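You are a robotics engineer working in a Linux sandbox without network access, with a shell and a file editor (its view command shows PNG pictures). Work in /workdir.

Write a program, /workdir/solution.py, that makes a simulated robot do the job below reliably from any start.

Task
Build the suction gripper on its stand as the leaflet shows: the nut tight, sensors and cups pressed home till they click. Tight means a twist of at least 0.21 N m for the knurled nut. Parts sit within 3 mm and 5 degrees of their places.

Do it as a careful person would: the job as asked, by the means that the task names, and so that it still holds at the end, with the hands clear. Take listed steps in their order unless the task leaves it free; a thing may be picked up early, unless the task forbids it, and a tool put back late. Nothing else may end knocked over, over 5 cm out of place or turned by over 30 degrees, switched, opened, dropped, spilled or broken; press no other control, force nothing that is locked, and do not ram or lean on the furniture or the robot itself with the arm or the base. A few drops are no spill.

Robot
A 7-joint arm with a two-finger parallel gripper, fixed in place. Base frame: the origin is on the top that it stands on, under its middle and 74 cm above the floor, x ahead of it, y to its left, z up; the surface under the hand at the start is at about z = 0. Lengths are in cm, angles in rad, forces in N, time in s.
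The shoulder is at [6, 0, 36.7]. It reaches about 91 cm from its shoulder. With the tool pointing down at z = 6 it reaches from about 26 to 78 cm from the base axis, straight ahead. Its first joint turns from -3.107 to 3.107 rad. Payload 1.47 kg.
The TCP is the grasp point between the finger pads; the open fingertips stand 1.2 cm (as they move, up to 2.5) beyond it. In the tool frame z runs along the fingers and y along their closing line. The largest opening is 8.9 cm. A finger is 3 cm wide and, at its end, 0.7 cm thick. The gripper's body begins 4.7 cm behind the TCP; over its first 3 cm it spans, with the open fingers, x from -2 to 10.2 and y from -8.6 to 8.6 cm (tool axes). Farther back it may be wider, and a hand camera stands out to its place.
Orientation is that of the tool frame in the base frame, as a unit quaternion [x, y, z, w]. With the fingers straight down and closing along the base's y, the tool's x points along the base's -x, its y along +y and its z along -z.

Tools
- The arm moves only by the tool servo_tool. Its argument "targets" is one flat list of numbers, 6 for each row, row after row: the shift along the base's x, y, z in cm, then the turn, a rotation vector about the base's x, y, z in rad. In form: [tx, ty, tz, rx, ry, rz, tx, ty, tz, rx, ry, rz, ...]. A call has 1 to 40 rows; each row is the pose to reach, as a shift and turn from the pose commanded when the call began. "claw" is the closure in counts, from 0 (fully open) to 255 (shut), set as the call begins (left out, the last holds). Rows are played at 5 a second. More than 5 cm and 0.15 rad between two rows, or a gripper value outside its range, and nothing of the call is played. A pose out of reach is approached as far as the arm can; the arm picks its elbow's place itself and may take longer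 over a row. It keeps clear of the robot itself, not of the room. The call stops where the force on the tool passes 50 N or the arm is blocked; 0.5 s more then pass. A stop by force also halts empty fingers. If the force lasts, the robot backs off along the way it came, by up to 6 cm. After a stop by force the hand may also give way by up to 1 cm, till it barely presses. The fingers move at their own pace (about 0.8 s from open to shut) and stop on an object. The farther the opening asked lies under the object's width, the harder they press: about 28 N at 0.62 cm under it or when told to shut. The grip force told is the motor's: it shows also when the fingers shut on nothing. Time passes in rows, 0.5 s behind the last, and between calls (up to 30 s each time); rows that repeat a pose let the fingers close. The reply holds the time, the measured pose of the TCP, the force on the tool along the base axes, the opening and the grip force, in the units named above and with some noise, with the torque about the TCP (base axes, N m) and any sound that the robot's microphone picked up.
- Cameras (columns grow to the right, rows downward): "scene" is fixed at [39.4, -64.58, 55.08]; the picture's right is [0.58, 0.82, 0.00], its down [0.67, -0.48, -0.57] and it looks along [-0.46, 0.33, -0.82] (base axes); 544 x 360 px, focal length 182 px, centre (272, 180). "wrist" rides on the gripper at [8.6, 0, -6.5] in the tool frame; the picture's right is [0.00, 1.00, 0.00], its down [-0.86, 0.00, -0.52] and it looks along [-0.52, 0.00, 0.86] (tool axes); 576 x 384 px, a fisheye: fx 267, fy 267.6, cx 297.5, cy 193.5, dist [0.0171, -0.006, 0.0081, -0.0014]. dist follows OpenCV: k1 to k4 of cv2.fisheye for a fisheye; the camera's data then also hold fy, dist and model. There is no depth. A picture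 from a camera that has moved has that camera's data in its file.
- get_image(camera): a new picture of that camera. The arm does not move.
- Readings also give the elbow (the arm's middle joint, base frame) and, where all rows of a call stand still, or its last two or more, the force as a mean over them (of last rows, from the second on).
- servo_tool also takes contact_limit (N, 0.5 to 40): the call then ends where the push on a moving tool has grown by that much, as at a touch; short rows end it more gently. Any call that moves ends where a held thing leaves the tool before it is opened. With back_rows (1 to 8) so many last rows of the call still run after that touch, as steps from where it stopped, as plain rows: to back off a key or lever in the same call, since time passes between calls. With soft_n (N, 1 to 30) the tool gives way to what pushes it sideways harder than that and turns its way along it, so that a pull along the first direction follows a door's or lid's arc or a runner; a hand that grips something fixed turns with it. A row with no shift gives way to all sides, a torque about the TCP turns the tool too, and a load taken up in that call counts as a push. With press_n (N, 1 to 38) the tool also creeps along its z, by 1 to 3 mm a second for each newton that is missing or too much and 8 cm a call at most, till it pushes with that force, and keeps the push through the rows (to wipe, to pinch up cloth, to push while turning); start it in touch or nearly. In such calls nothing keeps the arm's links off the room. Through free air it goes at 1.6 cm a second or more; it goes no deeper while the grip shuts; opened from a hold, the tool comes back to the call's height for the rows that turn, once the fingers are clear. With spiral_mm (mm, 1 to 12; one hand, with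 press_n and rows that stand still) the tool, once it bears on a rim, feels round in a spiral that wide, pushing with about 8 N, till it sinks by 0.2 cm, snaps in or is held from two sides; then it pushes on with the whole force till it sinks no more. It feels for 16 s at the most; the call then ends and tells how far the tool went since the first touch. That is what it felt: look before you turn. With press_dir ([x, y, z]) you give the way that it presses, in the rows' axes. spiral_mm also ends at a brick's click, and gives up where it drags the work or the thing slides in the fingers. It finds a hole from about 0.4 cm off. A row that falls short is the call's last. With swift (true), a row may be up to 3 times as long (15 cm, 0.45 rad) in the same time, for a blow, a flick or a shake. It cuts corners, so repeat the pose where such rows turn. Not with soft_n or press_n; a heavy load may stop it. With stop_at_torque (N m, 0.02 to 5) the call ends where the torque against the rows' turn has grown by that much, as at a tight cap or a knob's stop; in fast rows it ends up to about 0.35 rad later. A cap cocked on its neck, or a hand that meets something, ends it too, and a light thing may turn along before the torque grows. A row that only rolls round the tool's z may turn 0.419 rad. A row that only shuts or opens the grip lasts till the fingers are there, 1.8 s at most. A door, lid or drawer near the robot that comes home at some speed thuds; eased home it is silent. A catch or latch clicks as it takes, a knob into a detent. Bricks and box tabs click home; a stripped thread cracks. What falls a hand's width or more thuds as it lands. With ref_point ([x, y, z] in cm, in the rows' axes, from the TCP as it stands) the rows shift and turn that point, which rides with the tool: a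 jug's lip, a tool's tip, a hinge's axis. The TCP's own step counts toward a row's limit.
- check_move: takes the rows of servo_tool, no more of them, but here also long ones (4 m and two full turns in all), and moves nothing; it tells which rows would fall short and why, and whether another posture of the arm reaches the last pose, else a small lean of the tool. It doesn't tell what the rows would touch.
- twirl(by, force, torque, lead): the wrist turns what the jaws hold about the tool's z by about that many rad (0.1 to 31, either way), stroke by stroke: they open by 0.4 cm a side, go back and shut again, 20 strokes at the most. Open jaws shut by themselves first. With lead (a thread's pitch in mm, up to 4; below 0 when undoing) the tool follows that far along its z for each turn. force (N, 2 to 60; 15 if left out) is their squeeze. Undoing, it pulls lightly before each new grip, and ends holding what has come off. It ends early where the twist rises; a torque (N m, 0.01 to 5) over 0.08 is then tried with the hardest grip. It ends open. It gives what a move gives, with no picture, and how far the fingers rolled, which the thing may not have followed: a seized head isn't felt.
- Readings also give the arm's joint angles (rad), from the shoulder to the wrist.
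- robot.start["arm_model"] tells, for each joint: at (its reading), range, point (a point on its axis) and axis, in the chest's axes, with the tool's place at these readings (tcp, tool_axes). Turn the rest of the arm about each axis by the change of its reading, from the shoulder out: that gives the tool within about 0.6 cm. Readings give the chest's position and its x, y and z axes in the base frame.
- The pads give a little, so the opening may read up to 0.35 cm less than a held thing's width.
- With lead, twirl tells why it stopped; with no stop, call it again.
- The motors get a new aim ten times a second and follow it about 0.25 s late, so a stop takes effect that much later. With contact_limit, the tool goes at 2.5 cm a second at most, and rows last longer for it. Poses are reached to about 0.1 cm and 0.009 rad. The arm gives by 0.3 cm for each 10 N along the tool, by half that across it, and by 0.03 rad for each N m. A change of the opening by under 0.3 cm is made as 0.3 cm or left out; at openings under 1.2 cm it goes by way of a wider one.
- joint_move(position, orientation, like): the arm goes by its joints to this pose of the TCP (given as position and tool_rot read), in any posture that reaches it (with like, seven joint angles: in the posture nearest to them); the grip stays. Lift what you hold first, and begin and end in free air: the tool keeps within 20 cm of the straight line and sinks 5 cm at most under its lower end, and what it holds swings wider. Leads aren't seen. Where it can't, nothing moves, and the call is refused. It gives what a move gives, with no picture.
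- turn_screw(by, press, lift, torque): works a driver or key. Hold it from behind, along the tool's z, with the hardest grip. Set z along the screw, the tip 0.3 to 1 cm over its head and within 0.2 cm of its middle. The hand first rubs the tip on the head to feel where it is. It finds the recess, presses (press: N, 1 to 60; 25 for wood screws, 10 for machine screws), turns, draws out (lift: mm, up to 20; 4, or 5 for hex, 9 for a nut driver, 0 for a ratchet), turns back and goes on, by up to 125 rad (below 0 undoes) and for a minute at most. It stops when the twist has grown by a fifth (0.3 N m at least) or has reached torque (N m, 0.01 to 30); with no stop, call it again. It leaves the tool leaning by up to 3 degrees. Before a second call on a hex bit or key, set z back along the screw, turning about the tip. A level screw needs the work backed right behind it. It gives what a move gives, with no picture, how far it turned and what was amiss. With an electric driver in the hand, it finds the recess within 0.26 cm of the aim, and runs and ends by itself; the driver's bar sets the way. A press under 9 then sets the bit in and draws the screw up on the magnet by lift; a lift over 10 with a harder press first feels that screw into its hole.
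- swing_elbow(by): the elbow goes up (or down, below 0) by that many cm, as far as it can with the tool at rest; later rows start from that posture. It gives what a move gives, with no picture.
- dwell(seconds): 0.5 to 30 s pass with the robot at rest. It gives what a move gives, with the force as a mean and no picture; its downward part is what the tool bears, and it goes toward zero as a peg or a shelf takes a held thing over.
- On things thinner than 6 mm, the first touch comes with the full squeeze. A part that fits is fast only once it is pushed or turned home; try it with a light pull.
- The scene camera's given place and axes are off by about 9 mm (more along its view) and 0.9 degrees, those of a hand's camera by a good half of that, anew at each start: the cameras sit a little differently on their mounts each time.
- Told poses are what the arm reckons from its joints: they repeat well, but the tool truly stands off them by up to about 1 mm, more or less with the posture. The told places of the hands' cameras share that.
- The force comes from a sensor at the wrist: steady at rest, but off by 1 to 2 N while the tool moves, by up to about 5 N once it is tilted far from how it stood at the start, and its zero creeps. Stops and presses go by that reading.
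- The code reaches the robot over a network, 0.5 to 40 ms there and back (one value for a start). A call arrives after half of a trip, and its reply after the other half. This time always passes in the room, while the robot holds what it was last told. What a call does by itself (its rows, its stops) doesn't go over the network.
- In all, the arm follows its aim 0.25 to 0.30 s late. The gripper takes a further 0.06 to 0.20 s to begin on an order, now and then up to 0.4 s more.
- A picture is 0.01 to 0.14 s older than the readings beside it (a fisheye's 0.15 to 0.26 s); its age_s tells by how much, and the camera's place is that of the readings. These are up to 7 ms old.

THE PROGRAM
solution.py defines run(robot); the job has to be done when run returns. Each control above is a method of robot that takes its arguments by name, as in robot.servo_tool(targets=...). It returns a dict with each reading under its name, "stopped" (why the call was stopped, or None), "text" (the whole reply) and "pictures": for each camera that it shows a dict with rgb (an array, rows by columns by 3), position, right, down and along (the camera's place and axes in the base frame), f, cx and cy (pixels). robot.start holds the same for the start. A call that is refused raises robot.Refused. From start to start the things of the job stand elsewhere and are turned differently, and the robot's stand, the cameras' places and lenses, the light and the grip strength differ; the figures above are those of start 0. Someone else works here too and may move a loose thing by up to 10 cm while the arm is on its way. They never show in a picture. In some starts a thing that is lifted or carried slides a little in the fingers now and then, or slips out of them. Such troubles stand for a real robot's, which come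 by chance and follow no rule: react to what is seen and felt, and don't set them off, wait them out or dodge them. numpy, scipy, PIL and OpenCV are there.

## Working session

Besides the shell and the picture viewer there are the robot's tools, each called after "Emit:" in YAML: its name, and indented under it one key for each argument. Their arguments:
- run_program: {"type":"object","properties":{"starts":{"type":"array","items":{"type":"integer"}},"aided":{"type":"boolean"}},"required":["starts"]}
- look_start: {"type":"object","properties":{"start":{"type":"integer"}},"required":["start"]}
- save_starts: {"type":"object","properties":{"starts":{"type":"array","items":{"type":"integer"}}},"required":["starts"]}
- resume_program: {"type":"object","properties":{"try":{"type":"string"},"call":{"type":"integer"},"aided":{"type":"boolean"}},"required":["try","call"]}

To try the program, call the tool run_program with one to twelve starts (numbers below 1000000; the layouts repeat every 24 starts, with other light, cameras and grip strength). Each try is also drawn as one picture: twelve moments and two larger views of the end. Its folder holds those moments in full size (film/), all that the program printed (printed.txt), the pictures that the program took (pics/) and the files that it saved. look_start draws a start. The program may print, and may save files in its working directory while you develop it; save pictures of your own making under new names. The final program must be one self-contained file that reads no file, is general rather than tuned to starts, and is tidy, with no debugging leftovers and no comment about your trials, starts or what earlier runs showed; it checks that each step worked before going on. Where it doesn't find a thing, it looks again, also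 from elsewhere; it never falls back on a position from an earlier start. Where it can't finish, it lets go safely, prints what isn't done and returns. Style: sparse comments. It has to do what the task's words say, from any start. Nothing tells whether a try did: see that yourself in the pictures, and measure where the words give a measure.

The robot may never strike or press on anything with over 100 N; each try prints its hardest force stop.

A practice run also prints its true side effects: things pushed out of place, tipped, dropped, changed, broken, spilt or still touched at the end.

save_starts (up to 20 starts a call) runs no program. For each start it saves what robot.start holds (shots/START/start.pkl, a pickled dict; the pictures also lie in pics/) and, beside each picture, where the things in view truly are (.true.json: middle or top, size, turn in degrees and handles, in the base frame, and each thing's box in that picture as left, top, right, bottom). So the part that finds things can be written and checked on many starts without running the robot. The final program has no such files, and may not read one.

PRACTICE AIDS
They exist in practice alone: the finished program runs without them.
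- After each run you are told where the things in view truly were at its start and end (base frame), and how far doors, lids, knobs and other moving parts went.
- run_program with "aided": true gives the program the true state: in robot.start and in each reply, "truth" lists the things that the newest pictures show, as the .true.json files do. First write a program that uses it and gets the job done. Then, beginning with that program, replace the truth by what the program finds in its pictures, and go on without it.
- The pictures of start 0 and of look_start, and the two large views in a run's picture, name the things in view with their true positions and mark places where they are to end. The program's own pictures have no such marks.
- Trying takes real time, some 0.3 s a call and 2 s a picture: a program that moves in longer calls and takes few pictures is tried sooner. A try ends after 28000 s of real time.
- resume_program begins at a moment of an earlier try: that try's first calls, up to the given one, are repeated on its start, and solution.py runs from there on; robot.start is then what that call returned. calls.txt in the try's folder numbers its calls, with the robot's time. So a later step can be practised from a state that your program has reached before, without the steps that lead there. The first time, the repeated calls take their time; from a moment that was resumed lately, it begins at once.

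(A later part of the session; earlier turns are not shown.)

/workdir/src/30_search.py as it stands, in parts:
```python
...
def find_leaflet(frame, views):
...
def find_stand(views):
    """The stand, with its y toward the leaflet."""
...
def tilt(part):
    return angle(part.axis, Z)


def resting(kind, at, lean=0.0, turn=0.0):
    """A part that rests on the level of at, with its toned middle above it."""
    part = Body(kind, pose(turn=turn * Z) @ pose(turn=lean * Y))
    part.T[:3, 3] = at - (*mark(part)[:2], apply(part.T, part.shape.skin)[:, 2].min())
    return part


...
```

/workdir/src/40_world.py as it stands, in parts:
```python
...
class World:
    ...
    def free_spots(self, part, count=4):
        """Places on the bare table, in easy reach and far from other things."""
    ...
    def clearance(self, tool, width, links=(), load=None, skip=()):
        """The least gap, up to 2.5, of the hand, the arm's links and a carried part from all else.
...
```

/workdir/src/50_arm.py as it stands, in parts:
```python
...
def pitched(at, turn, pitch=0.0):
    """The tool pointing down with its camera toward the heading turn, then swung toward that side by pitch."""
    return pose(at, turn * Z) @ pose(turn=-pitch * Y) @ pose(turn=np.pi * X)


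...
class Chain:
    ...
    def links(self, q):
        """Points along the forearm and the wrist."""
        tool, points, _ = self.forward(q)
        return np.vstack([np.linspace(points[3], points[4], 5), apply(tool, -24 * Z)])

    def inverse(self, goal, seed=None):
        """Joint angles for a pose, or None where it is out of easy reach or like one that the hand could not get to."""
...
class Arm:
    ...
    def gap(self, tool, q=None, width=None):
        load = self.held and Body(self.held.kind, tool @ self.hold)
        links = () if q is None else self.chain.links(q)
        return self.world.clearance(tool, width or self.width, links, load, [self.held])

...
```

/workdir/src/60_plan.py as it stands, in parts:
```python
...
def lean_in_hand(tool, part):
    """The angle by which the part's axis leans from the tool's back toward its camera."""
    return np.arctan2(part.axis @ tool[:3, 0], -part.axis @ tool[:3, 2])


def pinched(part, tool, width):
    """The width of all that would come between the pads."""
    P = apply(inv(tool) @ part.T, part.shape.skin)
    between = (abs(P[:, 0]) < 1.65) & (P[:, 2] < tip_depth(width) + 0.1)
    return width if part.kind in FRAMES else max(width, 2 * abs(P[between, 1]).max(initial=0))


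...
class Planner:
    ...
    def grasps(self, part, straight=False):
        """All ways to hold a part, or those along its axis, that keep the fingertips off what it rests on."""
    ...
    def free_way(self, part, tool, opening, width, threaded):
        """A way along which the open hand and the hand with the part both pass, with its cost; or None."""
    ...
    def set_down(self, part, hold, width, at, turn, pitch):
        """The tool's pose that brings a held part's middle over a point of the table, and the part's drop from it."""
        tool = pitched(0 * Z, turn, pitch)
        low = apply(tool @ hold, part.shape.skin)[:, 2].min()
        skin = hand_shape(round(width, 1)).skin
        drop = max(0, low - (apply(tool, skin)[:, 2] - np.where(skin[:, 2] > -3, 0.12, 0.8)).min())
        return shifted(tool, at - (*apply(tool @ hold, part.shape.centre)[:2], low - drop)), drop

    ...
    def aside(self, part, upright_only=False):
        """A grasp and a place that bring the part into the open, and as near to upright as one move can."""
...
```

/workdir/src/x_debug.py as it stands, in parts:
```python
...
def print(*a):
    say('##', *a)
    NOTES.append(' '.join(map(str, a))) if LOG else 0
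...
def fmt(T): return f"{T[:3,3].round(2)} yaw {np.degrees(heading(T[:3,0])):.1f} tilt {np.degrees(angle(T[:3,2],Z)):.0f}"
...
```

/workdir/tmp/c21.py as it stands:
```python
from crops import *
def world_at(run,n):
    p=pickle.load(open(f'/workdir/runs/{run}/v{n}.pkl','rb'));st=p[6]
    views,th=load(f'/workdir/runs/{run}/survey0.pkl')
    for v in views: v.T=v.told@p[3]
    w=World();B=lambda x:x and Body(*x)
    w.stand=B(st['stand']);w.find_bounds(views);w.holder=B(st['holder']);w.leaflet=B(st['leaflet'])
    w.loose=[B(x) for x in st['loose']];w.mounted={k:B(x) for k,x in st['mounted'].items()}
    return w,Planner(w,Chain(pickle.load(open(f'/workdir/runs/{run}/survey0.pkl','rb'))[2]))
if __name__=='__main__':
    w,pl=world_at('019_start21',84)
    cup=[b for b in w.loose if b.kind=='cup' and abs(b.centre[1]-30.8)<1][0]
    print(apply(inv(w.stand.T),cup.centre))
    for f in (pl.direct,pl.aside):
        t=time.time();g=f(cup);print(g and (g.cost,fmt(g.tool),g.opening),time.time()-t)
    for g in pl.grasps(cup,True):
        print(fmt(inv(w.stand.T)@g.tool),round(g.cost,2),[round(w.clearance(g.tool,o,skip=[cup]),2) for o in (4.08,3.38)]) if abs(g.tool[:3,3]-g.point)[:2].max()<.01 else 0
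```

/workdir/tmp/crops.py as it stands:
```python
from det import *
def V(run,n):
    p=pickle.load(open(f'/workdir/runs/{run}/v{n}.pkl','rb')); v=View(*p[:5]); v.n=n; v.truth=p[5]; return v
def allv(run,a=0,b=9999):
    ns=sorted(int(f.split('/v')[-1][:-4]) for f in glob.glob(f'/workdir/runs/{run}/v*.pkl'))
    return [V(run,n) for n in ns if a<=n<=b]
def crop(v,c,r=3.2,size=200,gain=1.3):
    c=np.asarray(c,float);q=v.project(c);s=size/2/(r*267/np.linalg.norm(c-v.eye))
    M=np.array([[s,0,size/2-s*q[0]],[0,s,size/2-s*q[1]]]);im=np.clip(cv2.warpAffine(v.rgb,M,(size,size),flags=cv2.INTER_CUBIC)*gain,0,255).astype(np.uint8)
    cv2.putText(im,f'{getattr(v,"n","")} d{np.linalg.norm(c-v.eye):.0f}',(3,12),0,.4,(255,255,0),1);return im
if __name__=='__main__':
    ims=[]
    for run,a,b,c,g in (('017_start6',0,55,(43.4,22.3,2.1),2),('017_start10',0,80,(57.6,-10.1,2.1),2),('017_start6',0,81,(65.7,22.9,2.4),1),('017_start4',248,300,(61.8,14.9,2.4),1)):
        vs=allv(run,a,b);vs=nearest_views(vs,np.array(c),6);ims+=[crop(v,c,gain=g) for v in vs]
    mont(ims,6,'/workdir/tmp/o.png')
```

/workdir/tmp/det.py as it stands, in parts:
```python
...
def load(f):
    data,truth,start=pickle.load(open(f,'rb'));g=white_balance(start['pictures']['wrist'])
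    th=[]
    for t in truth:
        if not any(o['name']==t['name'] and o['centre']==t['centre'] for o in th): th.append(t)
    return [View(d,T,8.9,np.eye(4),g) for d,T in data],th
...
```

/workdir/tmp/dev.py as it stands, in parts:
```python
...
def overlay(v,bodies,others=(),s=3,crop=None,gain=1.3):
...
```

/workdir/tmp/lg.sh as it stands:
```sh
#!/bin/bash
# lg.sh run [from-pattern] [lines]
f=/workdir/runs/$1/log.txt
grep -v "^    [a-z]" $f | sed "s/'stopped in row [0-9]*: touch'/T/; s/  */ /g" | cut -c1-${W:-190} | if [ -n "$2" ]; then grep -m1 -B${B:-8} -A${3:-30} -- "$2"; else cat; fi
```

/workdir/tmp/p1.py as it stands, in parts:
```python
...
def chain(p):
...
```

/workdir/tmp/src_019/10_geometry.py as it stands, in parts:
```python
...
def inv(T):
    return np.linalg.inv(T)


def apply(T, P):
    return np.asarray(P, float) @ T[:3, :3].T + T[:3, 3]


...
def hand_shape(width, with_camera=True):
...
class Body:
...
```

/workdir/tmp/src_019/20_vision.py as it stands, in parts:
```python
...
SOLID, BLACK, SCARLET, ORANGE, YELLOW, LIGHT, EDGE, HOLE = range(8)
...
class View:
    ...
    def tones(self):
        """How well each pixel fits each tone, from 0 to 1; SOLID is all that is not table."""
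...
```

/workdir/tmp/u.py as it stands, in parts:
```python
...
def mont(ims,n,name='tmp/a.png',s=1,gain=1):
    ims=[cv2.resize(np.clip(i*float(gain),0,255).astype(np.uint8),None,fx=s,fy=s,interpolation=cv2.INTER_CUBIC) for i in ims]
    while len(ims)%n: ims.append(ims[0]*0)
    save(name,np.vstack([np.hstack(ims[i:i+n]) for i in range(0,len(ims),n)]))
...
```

```bash
cd /workdir; W=330 B=0 tmp/lg.sh 023_start29 "take nut" 34; ls runs/023_start25/v*.pkl | head -8
```

```text
 take nut [77.52 14.34 -0.02] yaw 0.0 tilt 0 by [77.34 14.31 2.76] yaw 11.3 tilt 174 open 4.2 cost 0.17 legs 2 [56.91 -9.5 2.77] yaw -10.6 tilt 174
 seen@225 [77.26 14.33 -0.02] yaw 0.0 tilt 0 score 0.72 64 err [ 0.1 -0.1 -0.1] T0
 width 2.69 point [-0.05 0.01 1.81]
 learn@229 [-0.02 0.09 0. ] 0.96 38 err [ 0.1 -0.2 -0.1] T0
 hold@233 w 2.69 firm [ 0.02 -0. 0.02] [-0. -0. 0.] 0.87 38 slid [ 0.02 -0. 0.02] [-0. -0. 0.] 0.87 38 err [ 0. -0. -0.] T1 
 |235 342.7 [56.92, -9.5, 2.79] F [-0.6, 0.1, 0.8] w 2.69 [T]
 |236 343.7 [56.92, -9.5, 2.79] F [-0.5, 0.4, 0.8] w 2.69 [T]
 put down short -0.04
 put@239 [57.1 -9.59 -0. ] yaw -22.0 tilt 0 score 0.68 64 err [ 0.1 -0.1 -0. ] T0
 take nut [57.1 -9.59 -0. ] yaw -22.0 tilt 0 by [57.1 -9.59 2.78] yaw -10.6 tilt 180 open 4.2 cost 0.00 legs 2 False
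 seen@243 [57.11 -9.63 -0. ] yaw -22.0 tilt 0 score 0.69 64 err [ 0.1 -0.1 -0. ] T0
 width 2.69 point [-0.03 -0.04 1.77]
 learn@247 [-0.06 0.1 0. ] 0.87 38 err [ 0. -0.2 -0. ] T1
 posture [-0.31 0.01 0.31 -0. -0.13 0.01 0.09] [ 0.62 0.24 0. 2.29 -0. 0.6 0.62]
 hold@252 w 2.69 firm [-0.01 0.01 -0.01] [ 0. 0. -0.] 0.95 38 slid [-0.01 0.01 -0.01] [ 0. 0. -0.] 0.95 38 err [ 0.1 -0.1 -0. ] T1 
 base moved [-0.01 -0.02 0. ] 0.02 score 0.74 101
 |255 367.8 [43.07, 26.57, 13.51] F [0.4, -0.4, 0.3] w 2.69 [T]
 |256 369.1 [43.16, 26.5, 12.87] F [2.9, 0.0, -0.1] w 2.69 [T]
 |257 370.1 [43.16, 26.5, 12.87] F [3.2, -0.4, 0.2] w 2.69 [T]
 sink short 0.75 off [ 0.1 -0.06]
 |260 435.9 [43.02, 26.51, 12.41] F [-0.2, 0.2, 0.3] w 4.08 ['fingers rolled: 18.5', 'strokes: 7']
 |261 497.0 [43.02, 26.51, 12.2] F [-0.5, 0.4, 0.3] w 4.08 ['fingers rolled: 15.708', 'strokes: 6']
 |262 532.5 [43.03, 26.51, 12.0] F [-0.1, 0.4, 0.2] w 4.08 ['fingers rolled: 4.084', 'strokes: 4', 'stopped: the twist at the wrist rose to the torque asked for']
 |264 543.2 [43.01, 26.57, 12.49] F [0.1, 0.3, 0.1] w 4.03 ['fingers rolled: 2.007', 'strokes: 2']
 |265 558.5 [43.0, 26.56, 12.43] F [-0.2, 0.3, 0.3] w 4.13 ['fingers rolled: 0.873', 'strokes: 2', 'stopped: the twist at the wrist rose to the torque asked for']
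 |266 597.3 [43.02, 26.57, 12.44] F [-0.3, 0.4, 0.3] w 4.08 ['fingers rolled: 2.007', 'strokes: 5']
 |267 621.9 [42.91, 26.5, 12.45] F [0.0, 0.5, 0.3] w 4.2 ['fingers rolled: 1.553', 'strokes: 3', 'stopped: the twist at the wrist rose to the torque asked for']
 |268 631.6 [43.01, 26.54, 12.46] F [0.1, 0.3, 0.1] w 4.08 ['fingers rolled: 2.007', 'strokes: 2']
## the nut does not get tight; trying again
world@279 stand [43.08 26.44 -0.01] yaw 0.1 tilt 0 mount [-0.03 0.01 0.41] extent [-58. 60. -41. 37.] leaflet 0.93 lacking []
 take nut [43.08 26.43 9.39] yaw -0.2 tilt 0 by [43.1 26.43 12.17] yaw 35.5 tilt 180 open 4.2 cost 0.25 legs 2 False
 seen@283 [43.1 26.44 9.38] yaw -0.2 tilt 0 score 0.71 64 err [ 0.1 -0.1 0. ] T0
 width 2.69 point [-0.02 0.12 1.75]
 learn@287 [-0.02 0.15 0.01] 0.81 39 err [ 0.1 -0.1 0. ] T0
 |288 658.0 [43.37, 26.62, 13.29] F [0.0, -2.0, 16.4] w 0.0 ['stopped in row 4: the force on the tool passed its limit at 57 N (the readings are from after the stop); the commanded pose is now the measured one']
runs/023_start25/v1.pkl
runs/023_start25/v102.pkl
runs/023_start25/v104.pkl
runs/023_start25/v107.pkl
runs/023_start25/v111.pkl
runs/023_start25/v116.pkl
runs/023_start25/v119.pkl
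runs/023_start25/v121.pkl
```

```bash
cd /workdir/tmp; export OMP_NUM_THREADS=1 OPENBLAS_NUM_THREADS=1; cat > s25.py <<'E'
from crops import *
vs=allv('023_start25',0,20)
print([v.n for v in vs],vs[0].data.keys(),pickle.load(open('/workdir/runs/023_start25/v1.pkl','rb'))[4])
for k in range(1,len(vs)+1):
    s=find_stand(vs[:k]);print(k,s and (fmt(s.T),round(s.score,2),s.seen,round(find_leaflet(s.T,vs[:k]).score,2)))
ims=[]
for v in vs[:3]: ims+=[np.clip(v.rgb,0,255).astype(np.uint8),np.dstack([np.uint8(v.tones[SOLID]*255)]*3)]
mont(ims,2,'o.png')
E
python3 s25.py
```

```text
[1, 5, 9, 13, 16, 18] dict_keys(['position', 'right', 'down', 'along', 'f', 'cx', 'cy', 'fy', 'dist', 'model', 'age_s', 'rgb']) [0.8377214 0.9409108 1.0642983]
1 ('[47.16 22.31 -0.  ] yaw -132.2 tilt 0', np.float64(0.22), 162, np.float32(0.29))
2 ('[28.87  8.04  0.  ] yaw 106.8 tilt 0', np.float64(0.22), 120, np.float32(0.44))
3 ('[47.4 22.4 -0. ] yaw -133.0 tilt 0', np.float64(0.21), 327, np.float32(0.29))
4 ('[47.33 22.32  0.  ] yaw -132.9 tilt 0', np.float64(0.2), 488, np.float32(0.29))
5 ('[47.35 22.36 -0.  ] yaw -132.8 tilt 0', np.float64(0.19), 656, np.float32(0.29))
6 ('[47.42 22.37 -0.  ] yaw -132.8 tilt 0', np.float64(0.19), 657, np.float32(0.29))
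```

View /workdir/tmp/o.png

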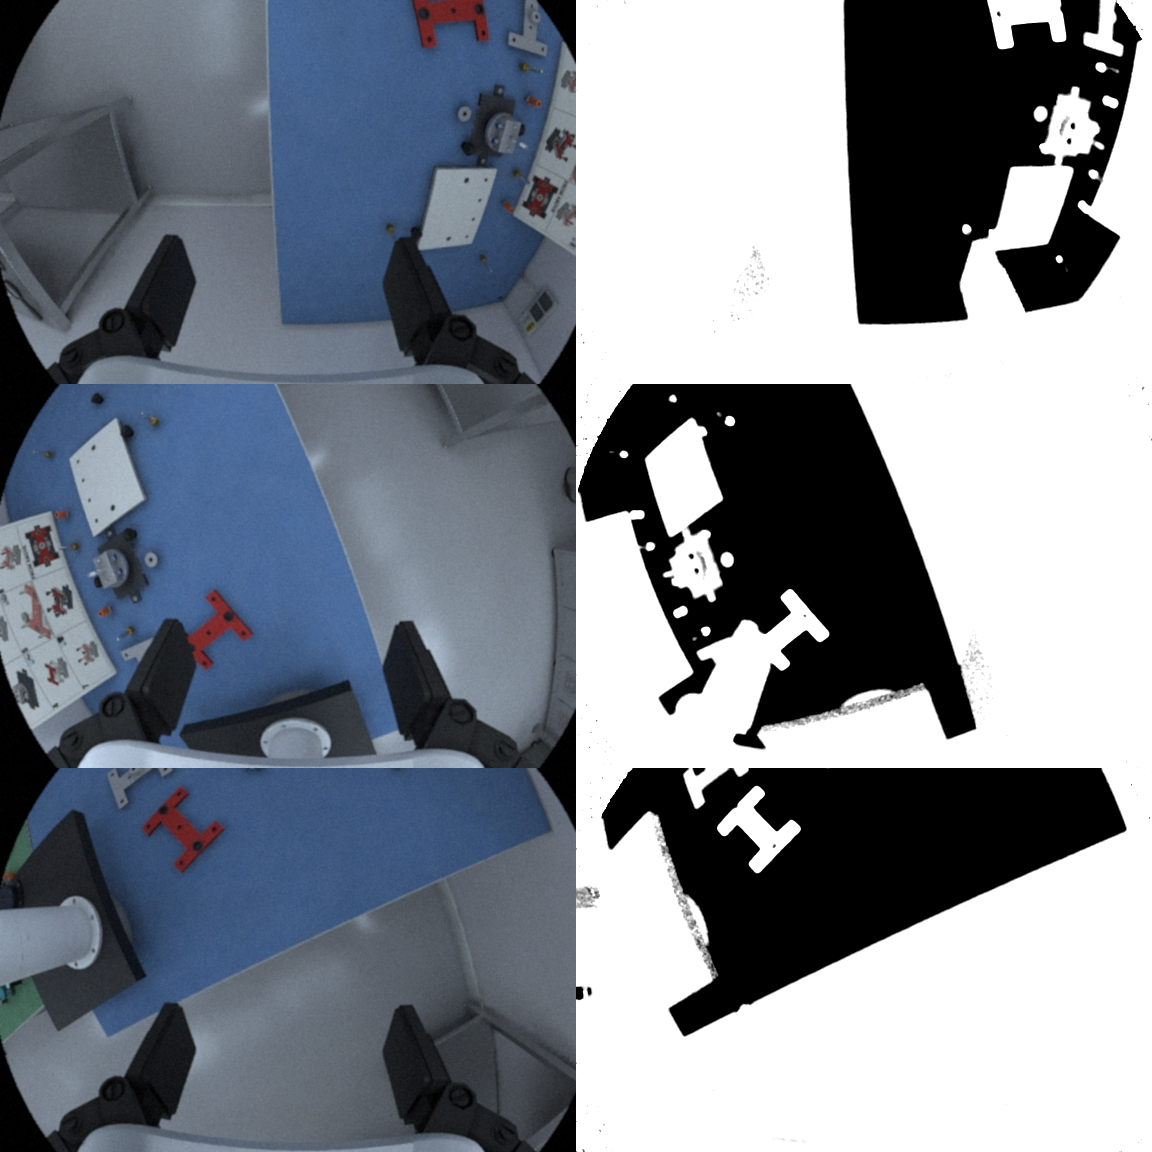

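```bash
cd /workdir; grep -n "##\|^world\|^    stem\|take\|doubt" runs/023_start33/log.txt | cut -c1-190 | sed -n '6,60p'; ls runs/023_start33/v*.pkl | sed 's/.*v//; s/.pkl//' | sort -n | tr '\n' ' '
```

```text
26: take stem [41.78 32.03  0.01] yaw 0.0 tilt 0 by [41.78 32.03  5.79] yaw 41.8 tilt 180 open 2.3 cost 0.00 legs 2 [51.12  2.48  5.78] yaw 3.1 tilt 180
36: take stem [37.29 20.37  0.01] yaw 0.0 tilt 0 by [37.29 20.37  5.78] yaw 33.1 tilt 180 open 2.3 cost 0.00 legs 2 [59.12  5.48  5.78] yaw 5.9 tilt 180
46: take cup [42.07 25.83  0.79] yaw -3.2 tilt 77 by [44.23 25.71  2.95] yaw -3.2 tilt 163 open 4.1 cost 2.48 legs 2 [49.53 -6.29  2.69] yaw -8.2 tilt 120
55: take carrier [13.4  30.26 -0.02] yaw 3.1 tilt 0 by [13.4  30.26  2.52] yaw 3.1 tilt 180 open 5.1 cost 0.62 legs 2 False
64: take stem [33.59 34.87  0.  ] yaw 0.0 tilt 0 by [33.59 34.87  5.78] yaw 51.6 tilt 180 open 2.3 cost 0.00 legs 2 False
75: take stem [26.83 37.57  0.01] yaw 0.0 tilt 0 by [26.83 37.57  5.79] yaw 46.0 tilt 180 open 2.3 cost 0.04 legs 2 False
86: take stem [51.18  2.5  -0.  ] yaw -38.5 tilt 0 by [51.18  2.5   5.77] yaw 3.2 tilt 180 open 2.3 cost 0.00 legs 2 False
92:## the stem slipped out; trying again
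93:world@169 stand [33.11 26.52  0.  ] yaw 0.2 tilt 0 mount [ 0.23  0.01 -0.92] extent [-58.  60. -41.  37.] leaflet 0.89 lacking []
101:    stem [59.15  5.38 -0.  ] yaw -27.1 tilt 0 0.88 175 err [ 0.1 -0.  -0.1] T0
103:    stem [43.71 16.95  1.  ] yaw -55.1 tilt 97 0.55 242 err [ 0.1  0.  -0.1] T97
105: take stem [59.15  5.38 -0.  ] yaw -27.1 tilt 0 by [59.15  5.38  5.77] yaw 5.8 tilt 180 open 2.3 cost 0.00 legs 2 False
120: take cup [41.5  12.42  0.02] yaw 0.0 tilt 0 by [41.5  12.42  2.75] yaw 19.3 tilt 180 open 4.1 cost 0.00 legs 2 [51.12  2.48  2.74] yaw 3.1 tilt 180
132: take cup [50.71 11.68  0.01] yaw 0.0 tilt 0 by [50.71 11.68  2.74] yaw 14.6 tilt 180 open 4.1 cost 0.00 legs 2 [60.12  4.48  2.74] yaw 4.7 tilt 180
137:## the cup slipped out; trying again
138:world@230 stand [33.11 26.52  0.  ] yaw 0.2 tilt 0 mount [ 0.23  0.01 -0.92] extent [-58.  60. -41.  37.] leaflet 0.89 lacking []
145:    stem [43.72 16.92  1.01] yaw -54.3 tilt 97 0.58 265 err [ 0.1 -0.  -0.1] T97
149: take cup [42.94 10.99  2.23] yaw 180.0 tilt 180 by [43.76 11.23  3.04] yaw 16.6 tilt 157 open 4.1 cost 9.94 legs 2 [58.46  4.34  2.81] yaw 4.7 tilt 126
152:## the grip on the cup failed; trying again
153:world@250 stand [33.11 26.52  0.  ] yaw 0.2 tilt 0 mount [ 0.23  0.01 -0.92] extent [-58.  60. -41.  37.] leaflet 0.89 lacking []
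160:    stem [43.72 16.93  1.01] yaw -55.0 tilt 97 0.60 275 err [ 0.1 -0.  -0.1] T97
164: take cup [35.29 13.09  2.23] yaw 180.0 tilt 180 by [35.85 13.34  2.99] yaw 24.1 tilt 163 open 4.1 cost 9.99 legs 2 [58.46  4.34  2.69] yaw 4.7 tilt 120
172:   doubt@269 0.19 77
175:## the cup is not where it was; trying again
183:world@322 stand [33.11 26.52  0.  ] yaw 0.2 tilt 0 mount [ 0.23  0.01 -0.92] extent [-58.  60. -41.  37.] leaflet 0.89 lacking []
189:    stem [43.71 16.93  1.01] yaw -55.9 tilt 97 0.57 294 err [ 0.2  0.  -0.1] T97
194:## no stem can be gripped; trying again
195:world@333 stand [33.11 26.52  0.  ] yaw 0.2 tilt 0 mount [ 0.23  0.01 -0.92] extent [-58.  60. -41.  37.] leaflet 0.89 lacking []
204:    stem [43.72 16.96  1.03] yaw -54.3 tilt 97 0.54 269 err [ 0.1 -0.  -0. ] T97
206:## no stem can be gripped; trying again
225:world@395 stand [33.11 26.52  0.  ] yaw 0.2 tilt 0 mount [ 0.23  0.01 -0.92] extent [-58.  60. -41.  37.] leaflet 0.90 lacking ['stem']
235:## no stem was found; trying again
251:world@443 stand [33.11 26.52  0.  ] yaw 0.2 tilt 0 mount [ 0.23  0.01 -0.92] extent [-58.  60. -41.  37.] leaflet 0.89 lacking []
260:    stem [42.71 18.27 -0.  ] yaw 0.0 tilt 0 0.34 249 err [ 0.9 -1.2  2.4] T97
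262: take stem [42.71 18.27 -0.  ] yaw 0.0 tilt 0 by [42.71 18.27  5.78] yaw 11.5 tilt 180 open 2.3 cost 0.04 legs 2 False
263:   doubt@448 0.27 85
265:## no stem can be gripped; trying again
266:world@465 stand [33.11 26.52  0.  ] yaw 0.2 tilt 0 mount [ 0.23  0.01 -0.92] extent [-58.  60. -41.  37.] leaflet 0.89 lacking []
275:    stem [19.58 33.71  1.03] yaw 92.2 tilt 97 0.75 31 err [-7.8 -0.2 -8.8] T0
277:## no stem can be gripped; trying again
280:world@476 stand [33.11 26.52  0.  ] yaw 0.2 tilt 0 mount [ 0.23  0.01 -0.92] extent [-58.  60. -41.  37.] leaflet 0.89 lacking []
289:    stem [44.51 19.64  2.63] yaw 170.1 tilt 97 0.38 129 err [ 5.8 -0.4  1.6] T97
291:## no stem can be gripped; trying again
292:world@488 stand [33.11 26.52  0.  ] yaw 0.2 tilt 0 mount [ 0.23  0.01 -0.92] extent [-58.  60. -41.  37.] leaflet 0.89 lacking []
301:    stem [20.54 31.1  -0.  ] yaw 0.0 tilt 0 0.80 21 err [-7.   0.3 -6.4] T0
303: take stem [20.54 31.1  -0.  ] yaw 0.0 tilt 0 by [20.54 31.1   5.78] yaw 64.9 tilt 180 open 2.3 cost 0.00 legs 2 False
305:   doubt@492 0.00 86
308:## Giving up: the stem is not where it was.
309:## Not mounted: stem, guide, nut, sensor, sensor, cup, cup, cup, cup.
1 5 8 11 15 19 23 26 29 32 35 39 43 47 53 57 61 65 71 75 79 84 90 95 103 109 114 118 122 129 133 137 141 148 152 156 163 166 169 174 178 182 189 194 198 203 209 213 217 224 227 230 234 244 247 250 254 258 263 269 274 277 283 286 289 293 298 302 306 309 313 316 319 322 327 330 333 338 341 344 347 350 354 359 362 366 369 372 375 379 385 388 392 395 400 404 408 412 415 418 421 424 427 430 433 437 440 443 448 451 454 459 462 465 470 473 476 482 485 488 492 495 498 
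```

```bash
cd /workdir/tmp; export OMP_NUM_THREADS=1 OPENBLAS_NUM_THREADS=1; sed -n '149,174p' ../runs/023_start33/log.txt | grep -v "^    [a-z]" | cut -c1-200; cat > c33.py <<'E'
from c21 import *
w,pl=world_at('023_start33',327)
for b in w.loose: print(b.kind,apply(inv(w.stand.T),b.centre).round(1),round(np.degrees(tilt(b))))
st=[b for b in w.loose if b.kind=='stem'][0]
print('foot',apply(inv(w.stand.T),st.T[:3,3]).round(1),'tip',apply(inv(w.stand.T)@st.T,6.28*Z).round(1))
G=list(pl.grasps(st));print(len(G),sum(g.neat for g in G))
thr=[]
rows=[]
t=time.time()
for g in G:
    wd=pinched(st,g.tool,g.width)
    c=w.clearance(g.tool,wd+.8,skip=[st])
    if c>.1:
        q=pl.chain.inverse(g.tool)
        rows.append((c,g.neat,round(g.cost,2),fmt(inv(w.stand.T)@g.tool),wd,q is not None, q is not None and round(w.clearance(g.tool,wd,pl.chain.links(q),skip=[st]),2),bool(pl.free_way(st,g.tool,wd+.8,g.width,[]))))
print(len(rows),time.time()-t)
for r in sorted(rows,key=lambda r:-r[0])[:25]: print(r)
v=V('023_start33',327);mont([overlay(v,[st],[],2)],1,'o.png')
E
python3 c33.py
```

```text
 take cup [42.94 10.99  2.23] yaw 180.0 tilt 180 by [43.76 11.23  3.04] yaw 16.6 tilt 157 open 4.1 cost 9.94 legs 2 [58.46  4.34  2.81] yaw 4.7 tilt 126
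   seen@234 [42.89 11.    2.22] yaw 180.0 tilt 180 score 0.95 100 err [0.1 0.  0. ] T180
   width 0.0
## the grip on the cup failed; trying again
world@250 stand [33.11 26.52  0.  ] yaw 0.2 tilt 0 mount [ 0.23  0.01 -0.92] extent [-58.  60. -41.  37.] leaflet 0.89 lacking []
 take cup [35.29 13.09  2.23] yaw 180.0 tilt 180 by [35.85 13.34  2.99] yaw 24.1 tilt 163 open 4.1 cost 9.99 legs 2 [58.46  4.34  2.69] yaw 4.7 tilt 120
   seen@254 [35.26 13.12  2.23] yaw 180.0 tilt 180 score 0.91 99 err [0.1 0.  0. ] T180
   width 1.91 point [-0.01  0.    2.13]
   learn@258 [-0.01  0.    0.01] 0.63 24 err [0.1 0.  0. ] T180
   hold@263 w 1.91 firm [-0.01 -0.01  0.07] [-0.   0.3  0. ] 0.90 24 slid [-0.01 -0.01  0.07] [-0.   0.3  0. ] 0.90 24 err [0.1 0.  0. ] T103 
     |265 495.3 [58.4, 4.35, 2.68] F [0.6, -0.7, 3.1] w 1.91 ['stopped in row 14: touch']
     |266 496.4 [58.4, 4.35, 2.7] F [0.2, -0.7, 3.2] w 1.91 ['stopped in row 2: touch']
   put down short -0.00
   doubt@269 0.19 77
     |272 505.1 [59.83, 5.56, 15.31] F [-0.3, -0.2, 0.0] w 3.71 ['out of reach, approached as far as the arm can: row 1']
   elbow [-0.6  5.4 -0.6] [-0.2  2.1 -0.1] 0.17 1.1
sensor [ 29.3 -13.2   2. ] 0
sensor [25.7 15.1  2. ] 0
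cup [37.8  6.7  1.1] 0
nut [30.5  3.2  2.4] 0
cup [ 17.9 -33.1   1.1] 0
cup [ 18.  -24.1   1.1] 0
cup [ 26.4 -21.7   1.1] 77
guide [-40.3   2.    0.5] 0Traceback (most recent call last):
  File "/workdir/tmp/c33.py", line 4, in <module>
    st=[b for b in w.loose if b.kind=='stem'][0]
       ~~~~~~~~~~~~~~~~~~~~~~~~~~~~~~~~~~~~~~^^^
IndexError: list index out of range
```

View /workdir/tmp/o.png

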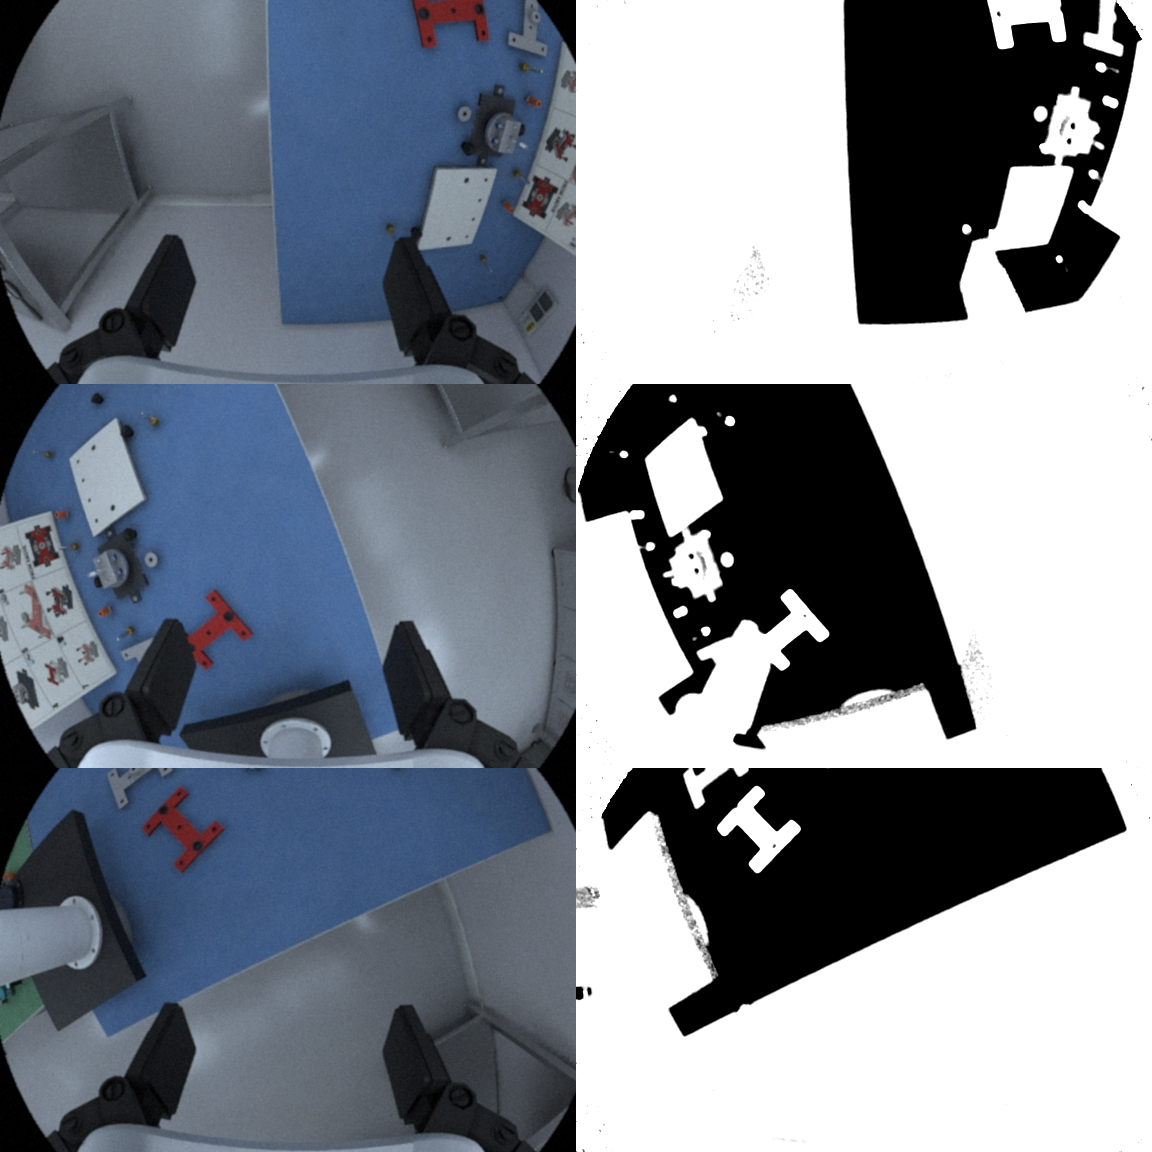

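```bash
cd /workdir/tmp; export OMP_NUM_THREADS=1 OPENBLAS_NUM_THREADS=1; sed -i "s/world_at('023_start33',327)/world_at('023_start33',319)/" c33.py; python3 c33.py
```

```text
sensor [ 29.3 -13.2   2. ] 0
sensor [25.8 15.   2. ] 0
cup [37.8  6.7  1.1] 0
nut [30.5  3.1  2.4] 0
cup [ 17.9 -33.1   1.1] 0
stem [ 8.7 -7.1  0.6] 97
cup [ 18.  -24.1   1.1] 0
cup [ 26.4 -21.7   1.1] 77
foot [10.5 -9.6  1. ] tip [ 6.9 -4.6  0.3]
3040 160
773 19.05662441253662
(np.float64(2.1617124854980494), False, np.float64(5.17), '[10.65 -8.46  2.92] yaw -158.9 tilt 134', np.float64(6.370631964707867), False, False, False)
(np.float64(2.0197555769950344), False, np.float64(6.33), '[10.1  -8.73  2.98] yaw -173.9 tilt 140', np.float64(5.165098985395516), False, False, False)
(np.float64(2.012585101748249), False, np.float64(6.21), '[ 9.9  -8.75  3.01] yaw -173.9 tilt 146', np.float64(5.230026787586862), False, False, False)
(np.float64(2.0006722942924093), False, np.float64(5.38), '[10.13 -8.73  2.98] yaw -173.9 tilt 157', np.float64(5.165098985395518), False, False, False)
(np.float64(2.0006722942924053), False, np.float64(5.01), '[10.13 -8.73  2.98] yaw 6.1 tilt 157', np.float64(5.165098985395515), True, np.float64(1.99), True)
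(np.float64(1.987812076758798), False, np.float64(5.4), '[10.03 -8.74  3.01] yaw -173.9 tilt 151', np.float64(5.165098985395521), False, False, False)
(np.float64(1.9860744426270083), False, np.float64(5.25), '[10.58 -8.49  3.01] yaw -158.9 tilt 146', np.float64(6.358547621210607), False, False, False)
(np.float64(1.9453395957861925), False, np.float64(4.82), '[10.21 -8.72  2.92] yaw 6.1 tilt 163', np.float64(5.848703414755678), True, np.float64(1.89), True)
(np.float64(1.9453395957861856), False, np.float64(5.19), '[10.21 -8.72  2.92] yaw -173.9 tilt 163', np.float64(5.848703414755677), False, False, False)
(np.float64(1.9186439520500305), False, np.float64(5.59), '[10.26 -8.71  3.01] yaw -173.9 tilt 146', np.float64(4.481494556035365), False, False, False)
(np.float64(1.9105721766184234), False, np.float64(5.29), '[10.85 -8.39  2.83] yaw -158.9 tilt 128', np.float64(6.370631964707858), False, False, False)
(np.float64(1.904793283441694), False, np.float64(5.79), '[10.4  -8.56  2.83] yaw -158.9 tilt 128', np.float64(8.658016966576458), False, False, False)
(np.float64(1.8935360794471203), False, np.float64(5.02), '[10.45 -8.54  2.98] yaw -158.9 tilt 140', np.float64(7.1210092885001455), False, False, False)
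(np.float64(1.851862846817974), False, np.float64(5.99), '[ 9.54 -7.02  2.83] yaw -173.9 tilt 128', np.float64(5.755964802687744), False, False, False)
(np.float64(1.8410172786082921), False, np.float64(5.69), '[10.37 -8.7   3.01] yaw -173.9 tilt 151', np.float64(4.481494556035361), False, False, False)
(np.float64(1.808157204304201), False, np.float64(4.71), '[ 9.9  -8.75  2.92] yaw 6.1 tilt 163', np.float64(6.532307844115831), True, np.float64(1.77), True)
(np.float64(1.808157204304201), False, np.float64(5.08), '[ 9.9  -8.75  2.92] yaw -173.9 tilt 163', np.float64(6.532307844115829), False, False, False)
(np.float64(1.8044944418072224), False, np.float64(4.45), '[10.29 -8.71  2.83] yaw 6.1 tilt 169', np.float64(6.532307844115831), True, np.float64(1.76), True)
(np.float64(1.8044669645424818), False, np.float64(5.94), '[ 9.49 -8.69  2.98] yaw -8.9 tilt 157', np.float64(4.382119056744916), True, np.float64(1.36), True)
(np.float64(1.774031924498861), False, np.float64(6.08), '[ 9.69 -8.77  3.01] yaw -173.9 tilt 151', np.float64(5.848703414755677), False, False, False)
(np.float64(1.7513200050020785), False, np.float64(6.45), '[10.27 -8.71  2.92] yaw -173.9 tilt 134', np.float64(5.16509898539552), False, False, False)
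(np.float64(1.742885735054403), False, np.float64(4.82), '[ 9.81 -8.76  2.98] yaw 6.1 tilt 157', np.float64(5.848703414755682), True, np.float64(1.8), True)
(np.float64(1.742885735054402), False, np.float64(5.19), '[ 9.81 -8.76  2.98] yaw -173.9 tilt 157', np.float64(5.848703414755674), False, False, False)
(np.float64(1.7201833196930345), False, np.float64(5.21), '[10.46 -8.69  2.98] yaw 6.1 tilt 157', np.float64(4.481494556035366), True, np.float64(1.43), True)
(np.float64(1.7201833196930345), False, np.float64(5.58), '[10.46 -8.69  2.98] yaw -173.9 tilt 157', np.float64(4.481494556035361), False, False, False)
```

View /workdir/tmp/o.png

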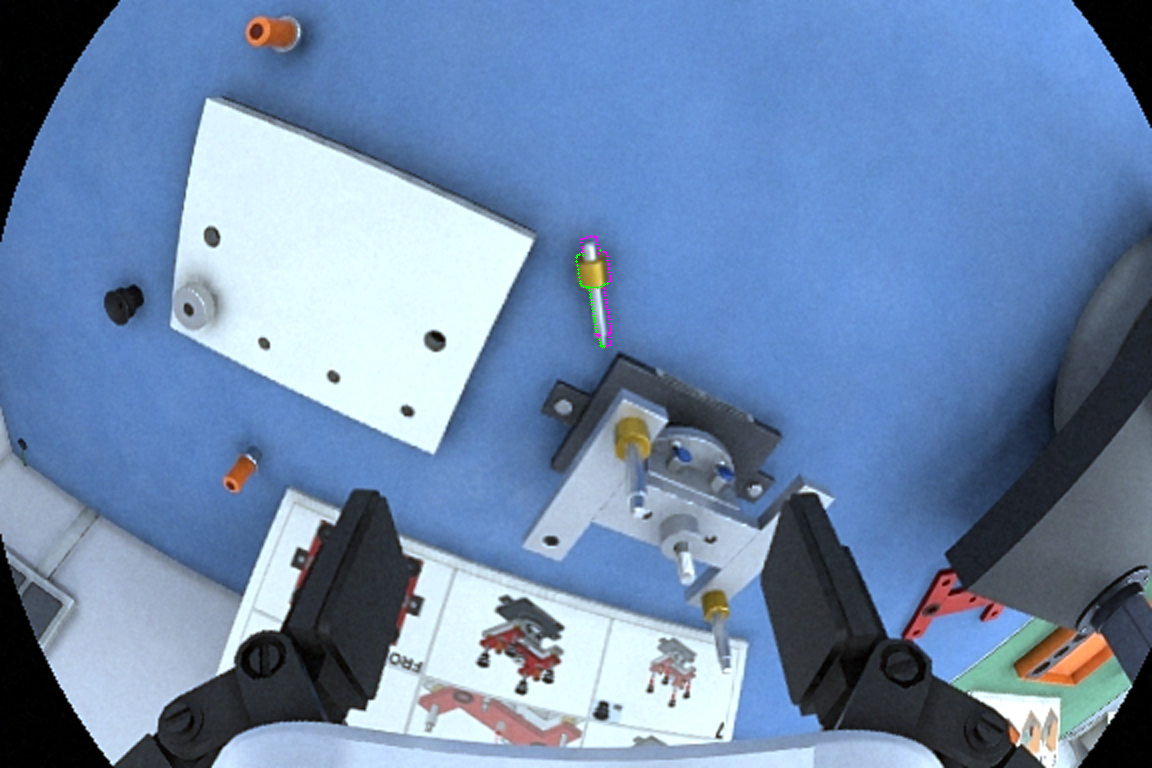

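```bash
cd /workdir/tmp; export OMP_NUM_THREADS=1 OPENBLAS_NUM_THREADS=1; cat > c33b.py <<'E'
from c21 import *
w,pl=world_at('023_start33',319)
st=[b for b in w.loose if b.kind=='stem'][0]
print('spots',np.round(w.free_spots(st),1))
G=list(pl.grasps(st));n=0
for g in sorted([g for g in G if g.neat],key=lambda g:g.cost):
    wd=pinched(st,g.tool,g.width);fw=pl.free_way(st,g.tool,wd+.8,g.width,[])
    if fw:
        n+=1
        if n<14: print(round(g.cost,2),fmt(g.tool),wd,round(lean_in_hand(g.tool,st),2))
print(n)
old=Planner.place;depth=[0]
def place(self,part,grasp,pitch,cache):
    depth[0]+=1;t=time.time();r=old(self,part,grasp,pitch,cache);depth[0]-=1
    if depth[0]==0 and cnt[0]<12:
        cnt[0]+=1;hold, tool = inv(grasp.tool) @ part.T, pitched(0 * Z, 0, pitch)
        hand, skin = Body('hand', tool, hand_shape(round(grasp.width + 1.4, 1))), apply(tool @ hold, part.shape.skin)
        print('place',grasp.neat,grasp.width,round(pitch,2),r is not None,f'{time.time()-t:.1f}s',round(min(hand.gap(skin - z * Z) for z in range(8)),2),{(int(k[0]),int(k[1]),k[3]):bool(v) for k,v in cache.items() if k!='spots'} if cnt[0]<3 else '')
    return r
cnt=[0];Planner.place=place
t=time.time();g=pl.aside(st);print(g and (g.cost,fmt(g.tool)),time.time()-t)
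E
python3 c33b.py
```

```text
spots [[ 60.2  -4.4   0. ]
 [ 67.2  -0.4   0. ]
 [ 56.2 -10.4   0. ]
 [ 57.2  12.6   0. ]]
1.67 [43.12 17.7   2.74] yaw -53.8 tilt 174 1.56 -1.79
1.83 [42.62 18.38  2.86] yaw -53.8 tilt 169 1.56 -1.89
1.89 [42.8  18.13  2.86] yaw -53.8 tilt 169 1.56 -1.89
1.94 [42.98 17.88  2.86] yaw -53.8 tilt 169 1.56 -1.89
1.96 [42.43 18.63  2.86] yaw -53.8 tilt 169 1.56 -1.89
1.98 [43.38 17.33  2.74] yaw -53.8 tilt 174 1.56 -1.79
2.13 [42.56 18.45  2.94] yaw -53.8 tilt 163 1.56 -1.99
2.23 [42.75 18.19  2.94] yaw -53.8 tilt 163 1.56 -1.99
2.38 [42.94 17.94  2.94] yaw -53.8 tilt 163 1.56 -1.99
2.38 [42.7  18.26  3.  ] yaw -53.8 tilt 157 1.56 -2.09
2.52 [43.12 17.69  2.94] yaw -53.8 tilt 163 1.56 -1.99
2.62 [42.89 18.    3.  ] yaw -53.8 tilt 157 1.56 -2.09
2.65 [42.84 18.07  3.03] yaw -53.8 tilt 151 1.56 -2.19
24
place True 1.56 -0.1 False 5.1s 0.75 {(60, -4, 10): False, (60, -4, -9): False, (60, -4, 8): False, (60, -4, -6): False, (60, -4, 5): False, (67, 0, 10): False, (67, 0, -8): False, (67, 0, 8): False, (67, 0, -5): False, (67, 0, 5): False, (56, -10, 10): False, (56, -10, -9): False, (56, -10, 8): False, (56, -10, -6): False, (56, -10, 5): False, (57, 12, -10): False, (57, 12, -4): False, (57, 12, 6): False}
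place True 1.56 -0.2 False 0.6s 0.75 {(60, -4, 10): False, (60, -4, -9): False, (60, -4, 8): False, (60, -4, -6): False, (60, -4, 5): False, (67, 0, 10): False, (67, 0, -8): False, (67, 0, 8): False, (67, 0, -5): False, (67, 0, 5): False, (56, -10, 10): False, (56, -10, -9): False, (56, -10, 8): False, (56, -10, -6): False, (56, -10, 5): False, (57, 12, -10): False, (57, 12, -4): False, (57, 12, 6): False, (57, 12, -8): False, (57, 12, 9): False}
place True 1.56 -0.1 False 0.1s 0.75 
place True 1.56 -0.2 False 0.1s 0.75 
place True 1.56 -0.2 False 0.1s 0.75 
place True 1.56 -0.2 False 0.1s 0.75 
place True 1.56 -0.3 False 0.1s 0.75 
place False 0.78 -0.1 False 0.1s 0.35 
place True 1.56 -0.3 False 0.1s 0.75 
place True 1.56 -0.3 False 0.1s 0.75 
place True 1.56 -0.4 False 0.1s 0.75 
place False 0.78 -0.1 False 0.1s 0.35 
None 48.356385707855225
```

```bash
cd /workdir/tmp; export OMP_NUM_THREADS=1 OPENBLAS_NUM_THREADS=1; cat > c33c.py <<'E'
from c21 import *
w,pl=world_at('023_start33',319)
st=[b for b in w.loose if b.kind=='stem'][0]
for lean in (1.66,1.69):
  for turn in np.arange(0,6.2,np.pi/4):
    st.T=resting('stem',np.array([58,-6,0.]),lean,turn).T
    t=time.time();g=pl.aside(st,True)
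    print(lean,round(turn,2),g and (round(g.cost,2),fmt(g.tool),g.width,fmt(g.place)),f'{time.time()-t:.1f}')
  for g in pl.grasps(st):
    if g.neat and g.width<1 and lean_in_hand(g.tool,st)>0: print('   ',round(lean_in_hand(g.tool,st),2),round(g.cost,2),apply(inv(g.tool),g.point).round(2),round(pl.set_down(st,inv(g.tool)@st.T,g.width,0*Z,0,lean_in_hand(g.tool,st))[1],2))
E
python3 c33c.py
```

```text
1.66 0.0 (np.float64(3.54), '[61.   -6.    3.02] yaw -0.0 tilt 146', 0.78, '[57.74 -4.2   4.41] yaw -4.6 tilt 119') 0.4
1.66 0.79 (np.float64(4.06), '[60.12 -3.88  3.02] yaw 45.0 tilt 146', 0.78, '[57.74 -4.2   4.41] yaw -4.6 tilt 119') 0.4
1.66 1.57 (np.float64(4.48), '[58.   -3.    3.02] yaw 90.0 tilt 146', 0.78, '[57.74 -4.2   4.41] yaw -4.6 tilt 119') 0.4
1.66 2.36 (np.float64(4.73), '[55.37 -3.37  2.85] yaw -45.0 tilt 128', 0.78, '[60.01 -6.75  5.14] yaw -94.6 tilt 136') 0.6
1.66 3.14 (np.float64(4.63), '[56.46 -6.    2.61] yaw -0.0 tilt 117', 1.56, '[62.12 -4.56  3.04] yaw -4.6 tilt 148') 0.4
1.66 3.93 (np.float64(4.74), '[55.88 -8.12  3.02] yaw -135.0 tilt 146', 0.78, '[57.74 -4.2   4.41] yaw -4.6 tilt 119') 0.5
1.66 4.71 (np.float64(4.37), '[58.   -9.    3.02] yaw -90.0 tilt 146', 0.78, '[57.74 -4.2   4.41] yaw -4.6 tilt 119') 0.4
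1.66 5.5 (np.float64(3.92), '[60.12 -8.12  3.02] yaw -45.0 tilt 146', 0.78, '[57.74 -4.2   4.41] yaw -4.6 tilt 119') 0.4
    0.96 2.79 [ 1.2  -0.    2.16] 0
    1.06 2.63 [ 1.2  -0.    2.16] 0
    1.16 2.48 [1.2  0.   2.14] 0
    1.26 2.34 [1.2  0.   2.13] 0.42
    1.36 2.2 [0.9 0.  2.2] 1.39
    1.36 2.2 [1.2  0.   2.11] 1.7
    1.46 1.92 [0.9  0.   2.15] 2.62
    1.46 2.06 [1.2  0.   2.09] 2.93
    1.56 1.5 [-0.    0.    2.18] 2.88
    1.56 1.57 [ 0.45 -0.    2.14] 3.33
    1.56 1.63 [ 0.9  -0.    2.09] 3.78
    1.66 0.98 [-0.    0.    2.03] 4.58
    1.66 1.16 [-0.45  0.    2.03] 4.13
    1.66 1.16 [0.45 0.   2.03] 5.03
    1.66 1.34 [-0.9   0.    2.03] 3.68
    1.66 1.34 [ 0.9  -0.    2.03] 5.48
    1.76 1.5 [0.   0.   2.18] 7.36
    1.76 1.57 [-0.45  0.    2.14] 6.91
    1.76 1.63 [-0.9   0.    2.09] 6.46
    1.86 1.92 [-0.9   0.    2.15] 9.5
    1.86 2.06 [-1.2   0.    2.09] 9.19
    1.96 2.2 [-0.9  0.   2.2] 12.41
    1.96 2.2 [-1.2   0.    2.11] 12.1
    2.06 2.34 [-1.2   0.    2.13] 14.85
    2.16 2.48 [-1.2   0.    2.14] 17.42
    2.26 2.63 [-1.2   0.    2.16] 19.78
    2.36 2.79 [-1.2   0.    2.16] 21.91
    2.46 2.94 [-1.2   0.    2.17] 23.77
    2.56 3.07 [-1.2   0.    2.16] 25.36
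    2.66 3.19 [-1.2   0.    2.15] 26.65
    2.76 3.34 [-1.2   0.    2.12] 27.63
    2.86 3.48 [-1.2  -0.    2.07] 28.26
1.69 0.0 None 0.3
1.69 0.79 None 0.3
1.69 1.57 None 0.3
1.69 2.36 None 0.3
1.69 3.14 None 0.3
1.69 3.93 None 0.3
1.69 4.71 None 0.3
1.69 5.5 None 0.3
    1.29 2.44 [ 1.2  -0.    2.19] 0.79
    1.39 2.24 [ 1.2  -0.    2.17] 2.06
    1.49 2.06 [1.2  0.   2.15] 3.27
    1.59 1.72 [0.45 0.   2.2 ] 3.8
    1.59 1.79 [0.9  0.   2.15] 4.25
    1.69 1.13 [0.   0.   2.09] 5.18
    1.69 1.31 [-0.45 -0.    2.09] 4.73
    1.69 1.31 [0.45 0.   2.09] 5.63
    1.69 1.49 [-0.9   0.    2.09] 4.29
    1.69 1.49 [ 0.9  -0.    2.09] 6.07
    1.79 1.72 [-0.45  0.    2.2 ] 7.84
    1.79 1.79 [-0.9   0.    2.15] 7.39
    1.89 2.06 [-1.2   0.    2.15] 10.1
    1.99 2.24 [-1.2   0.    2.17] 12.97
    2.09 2.44 [-1.2   0.    2.19] 15.67
```

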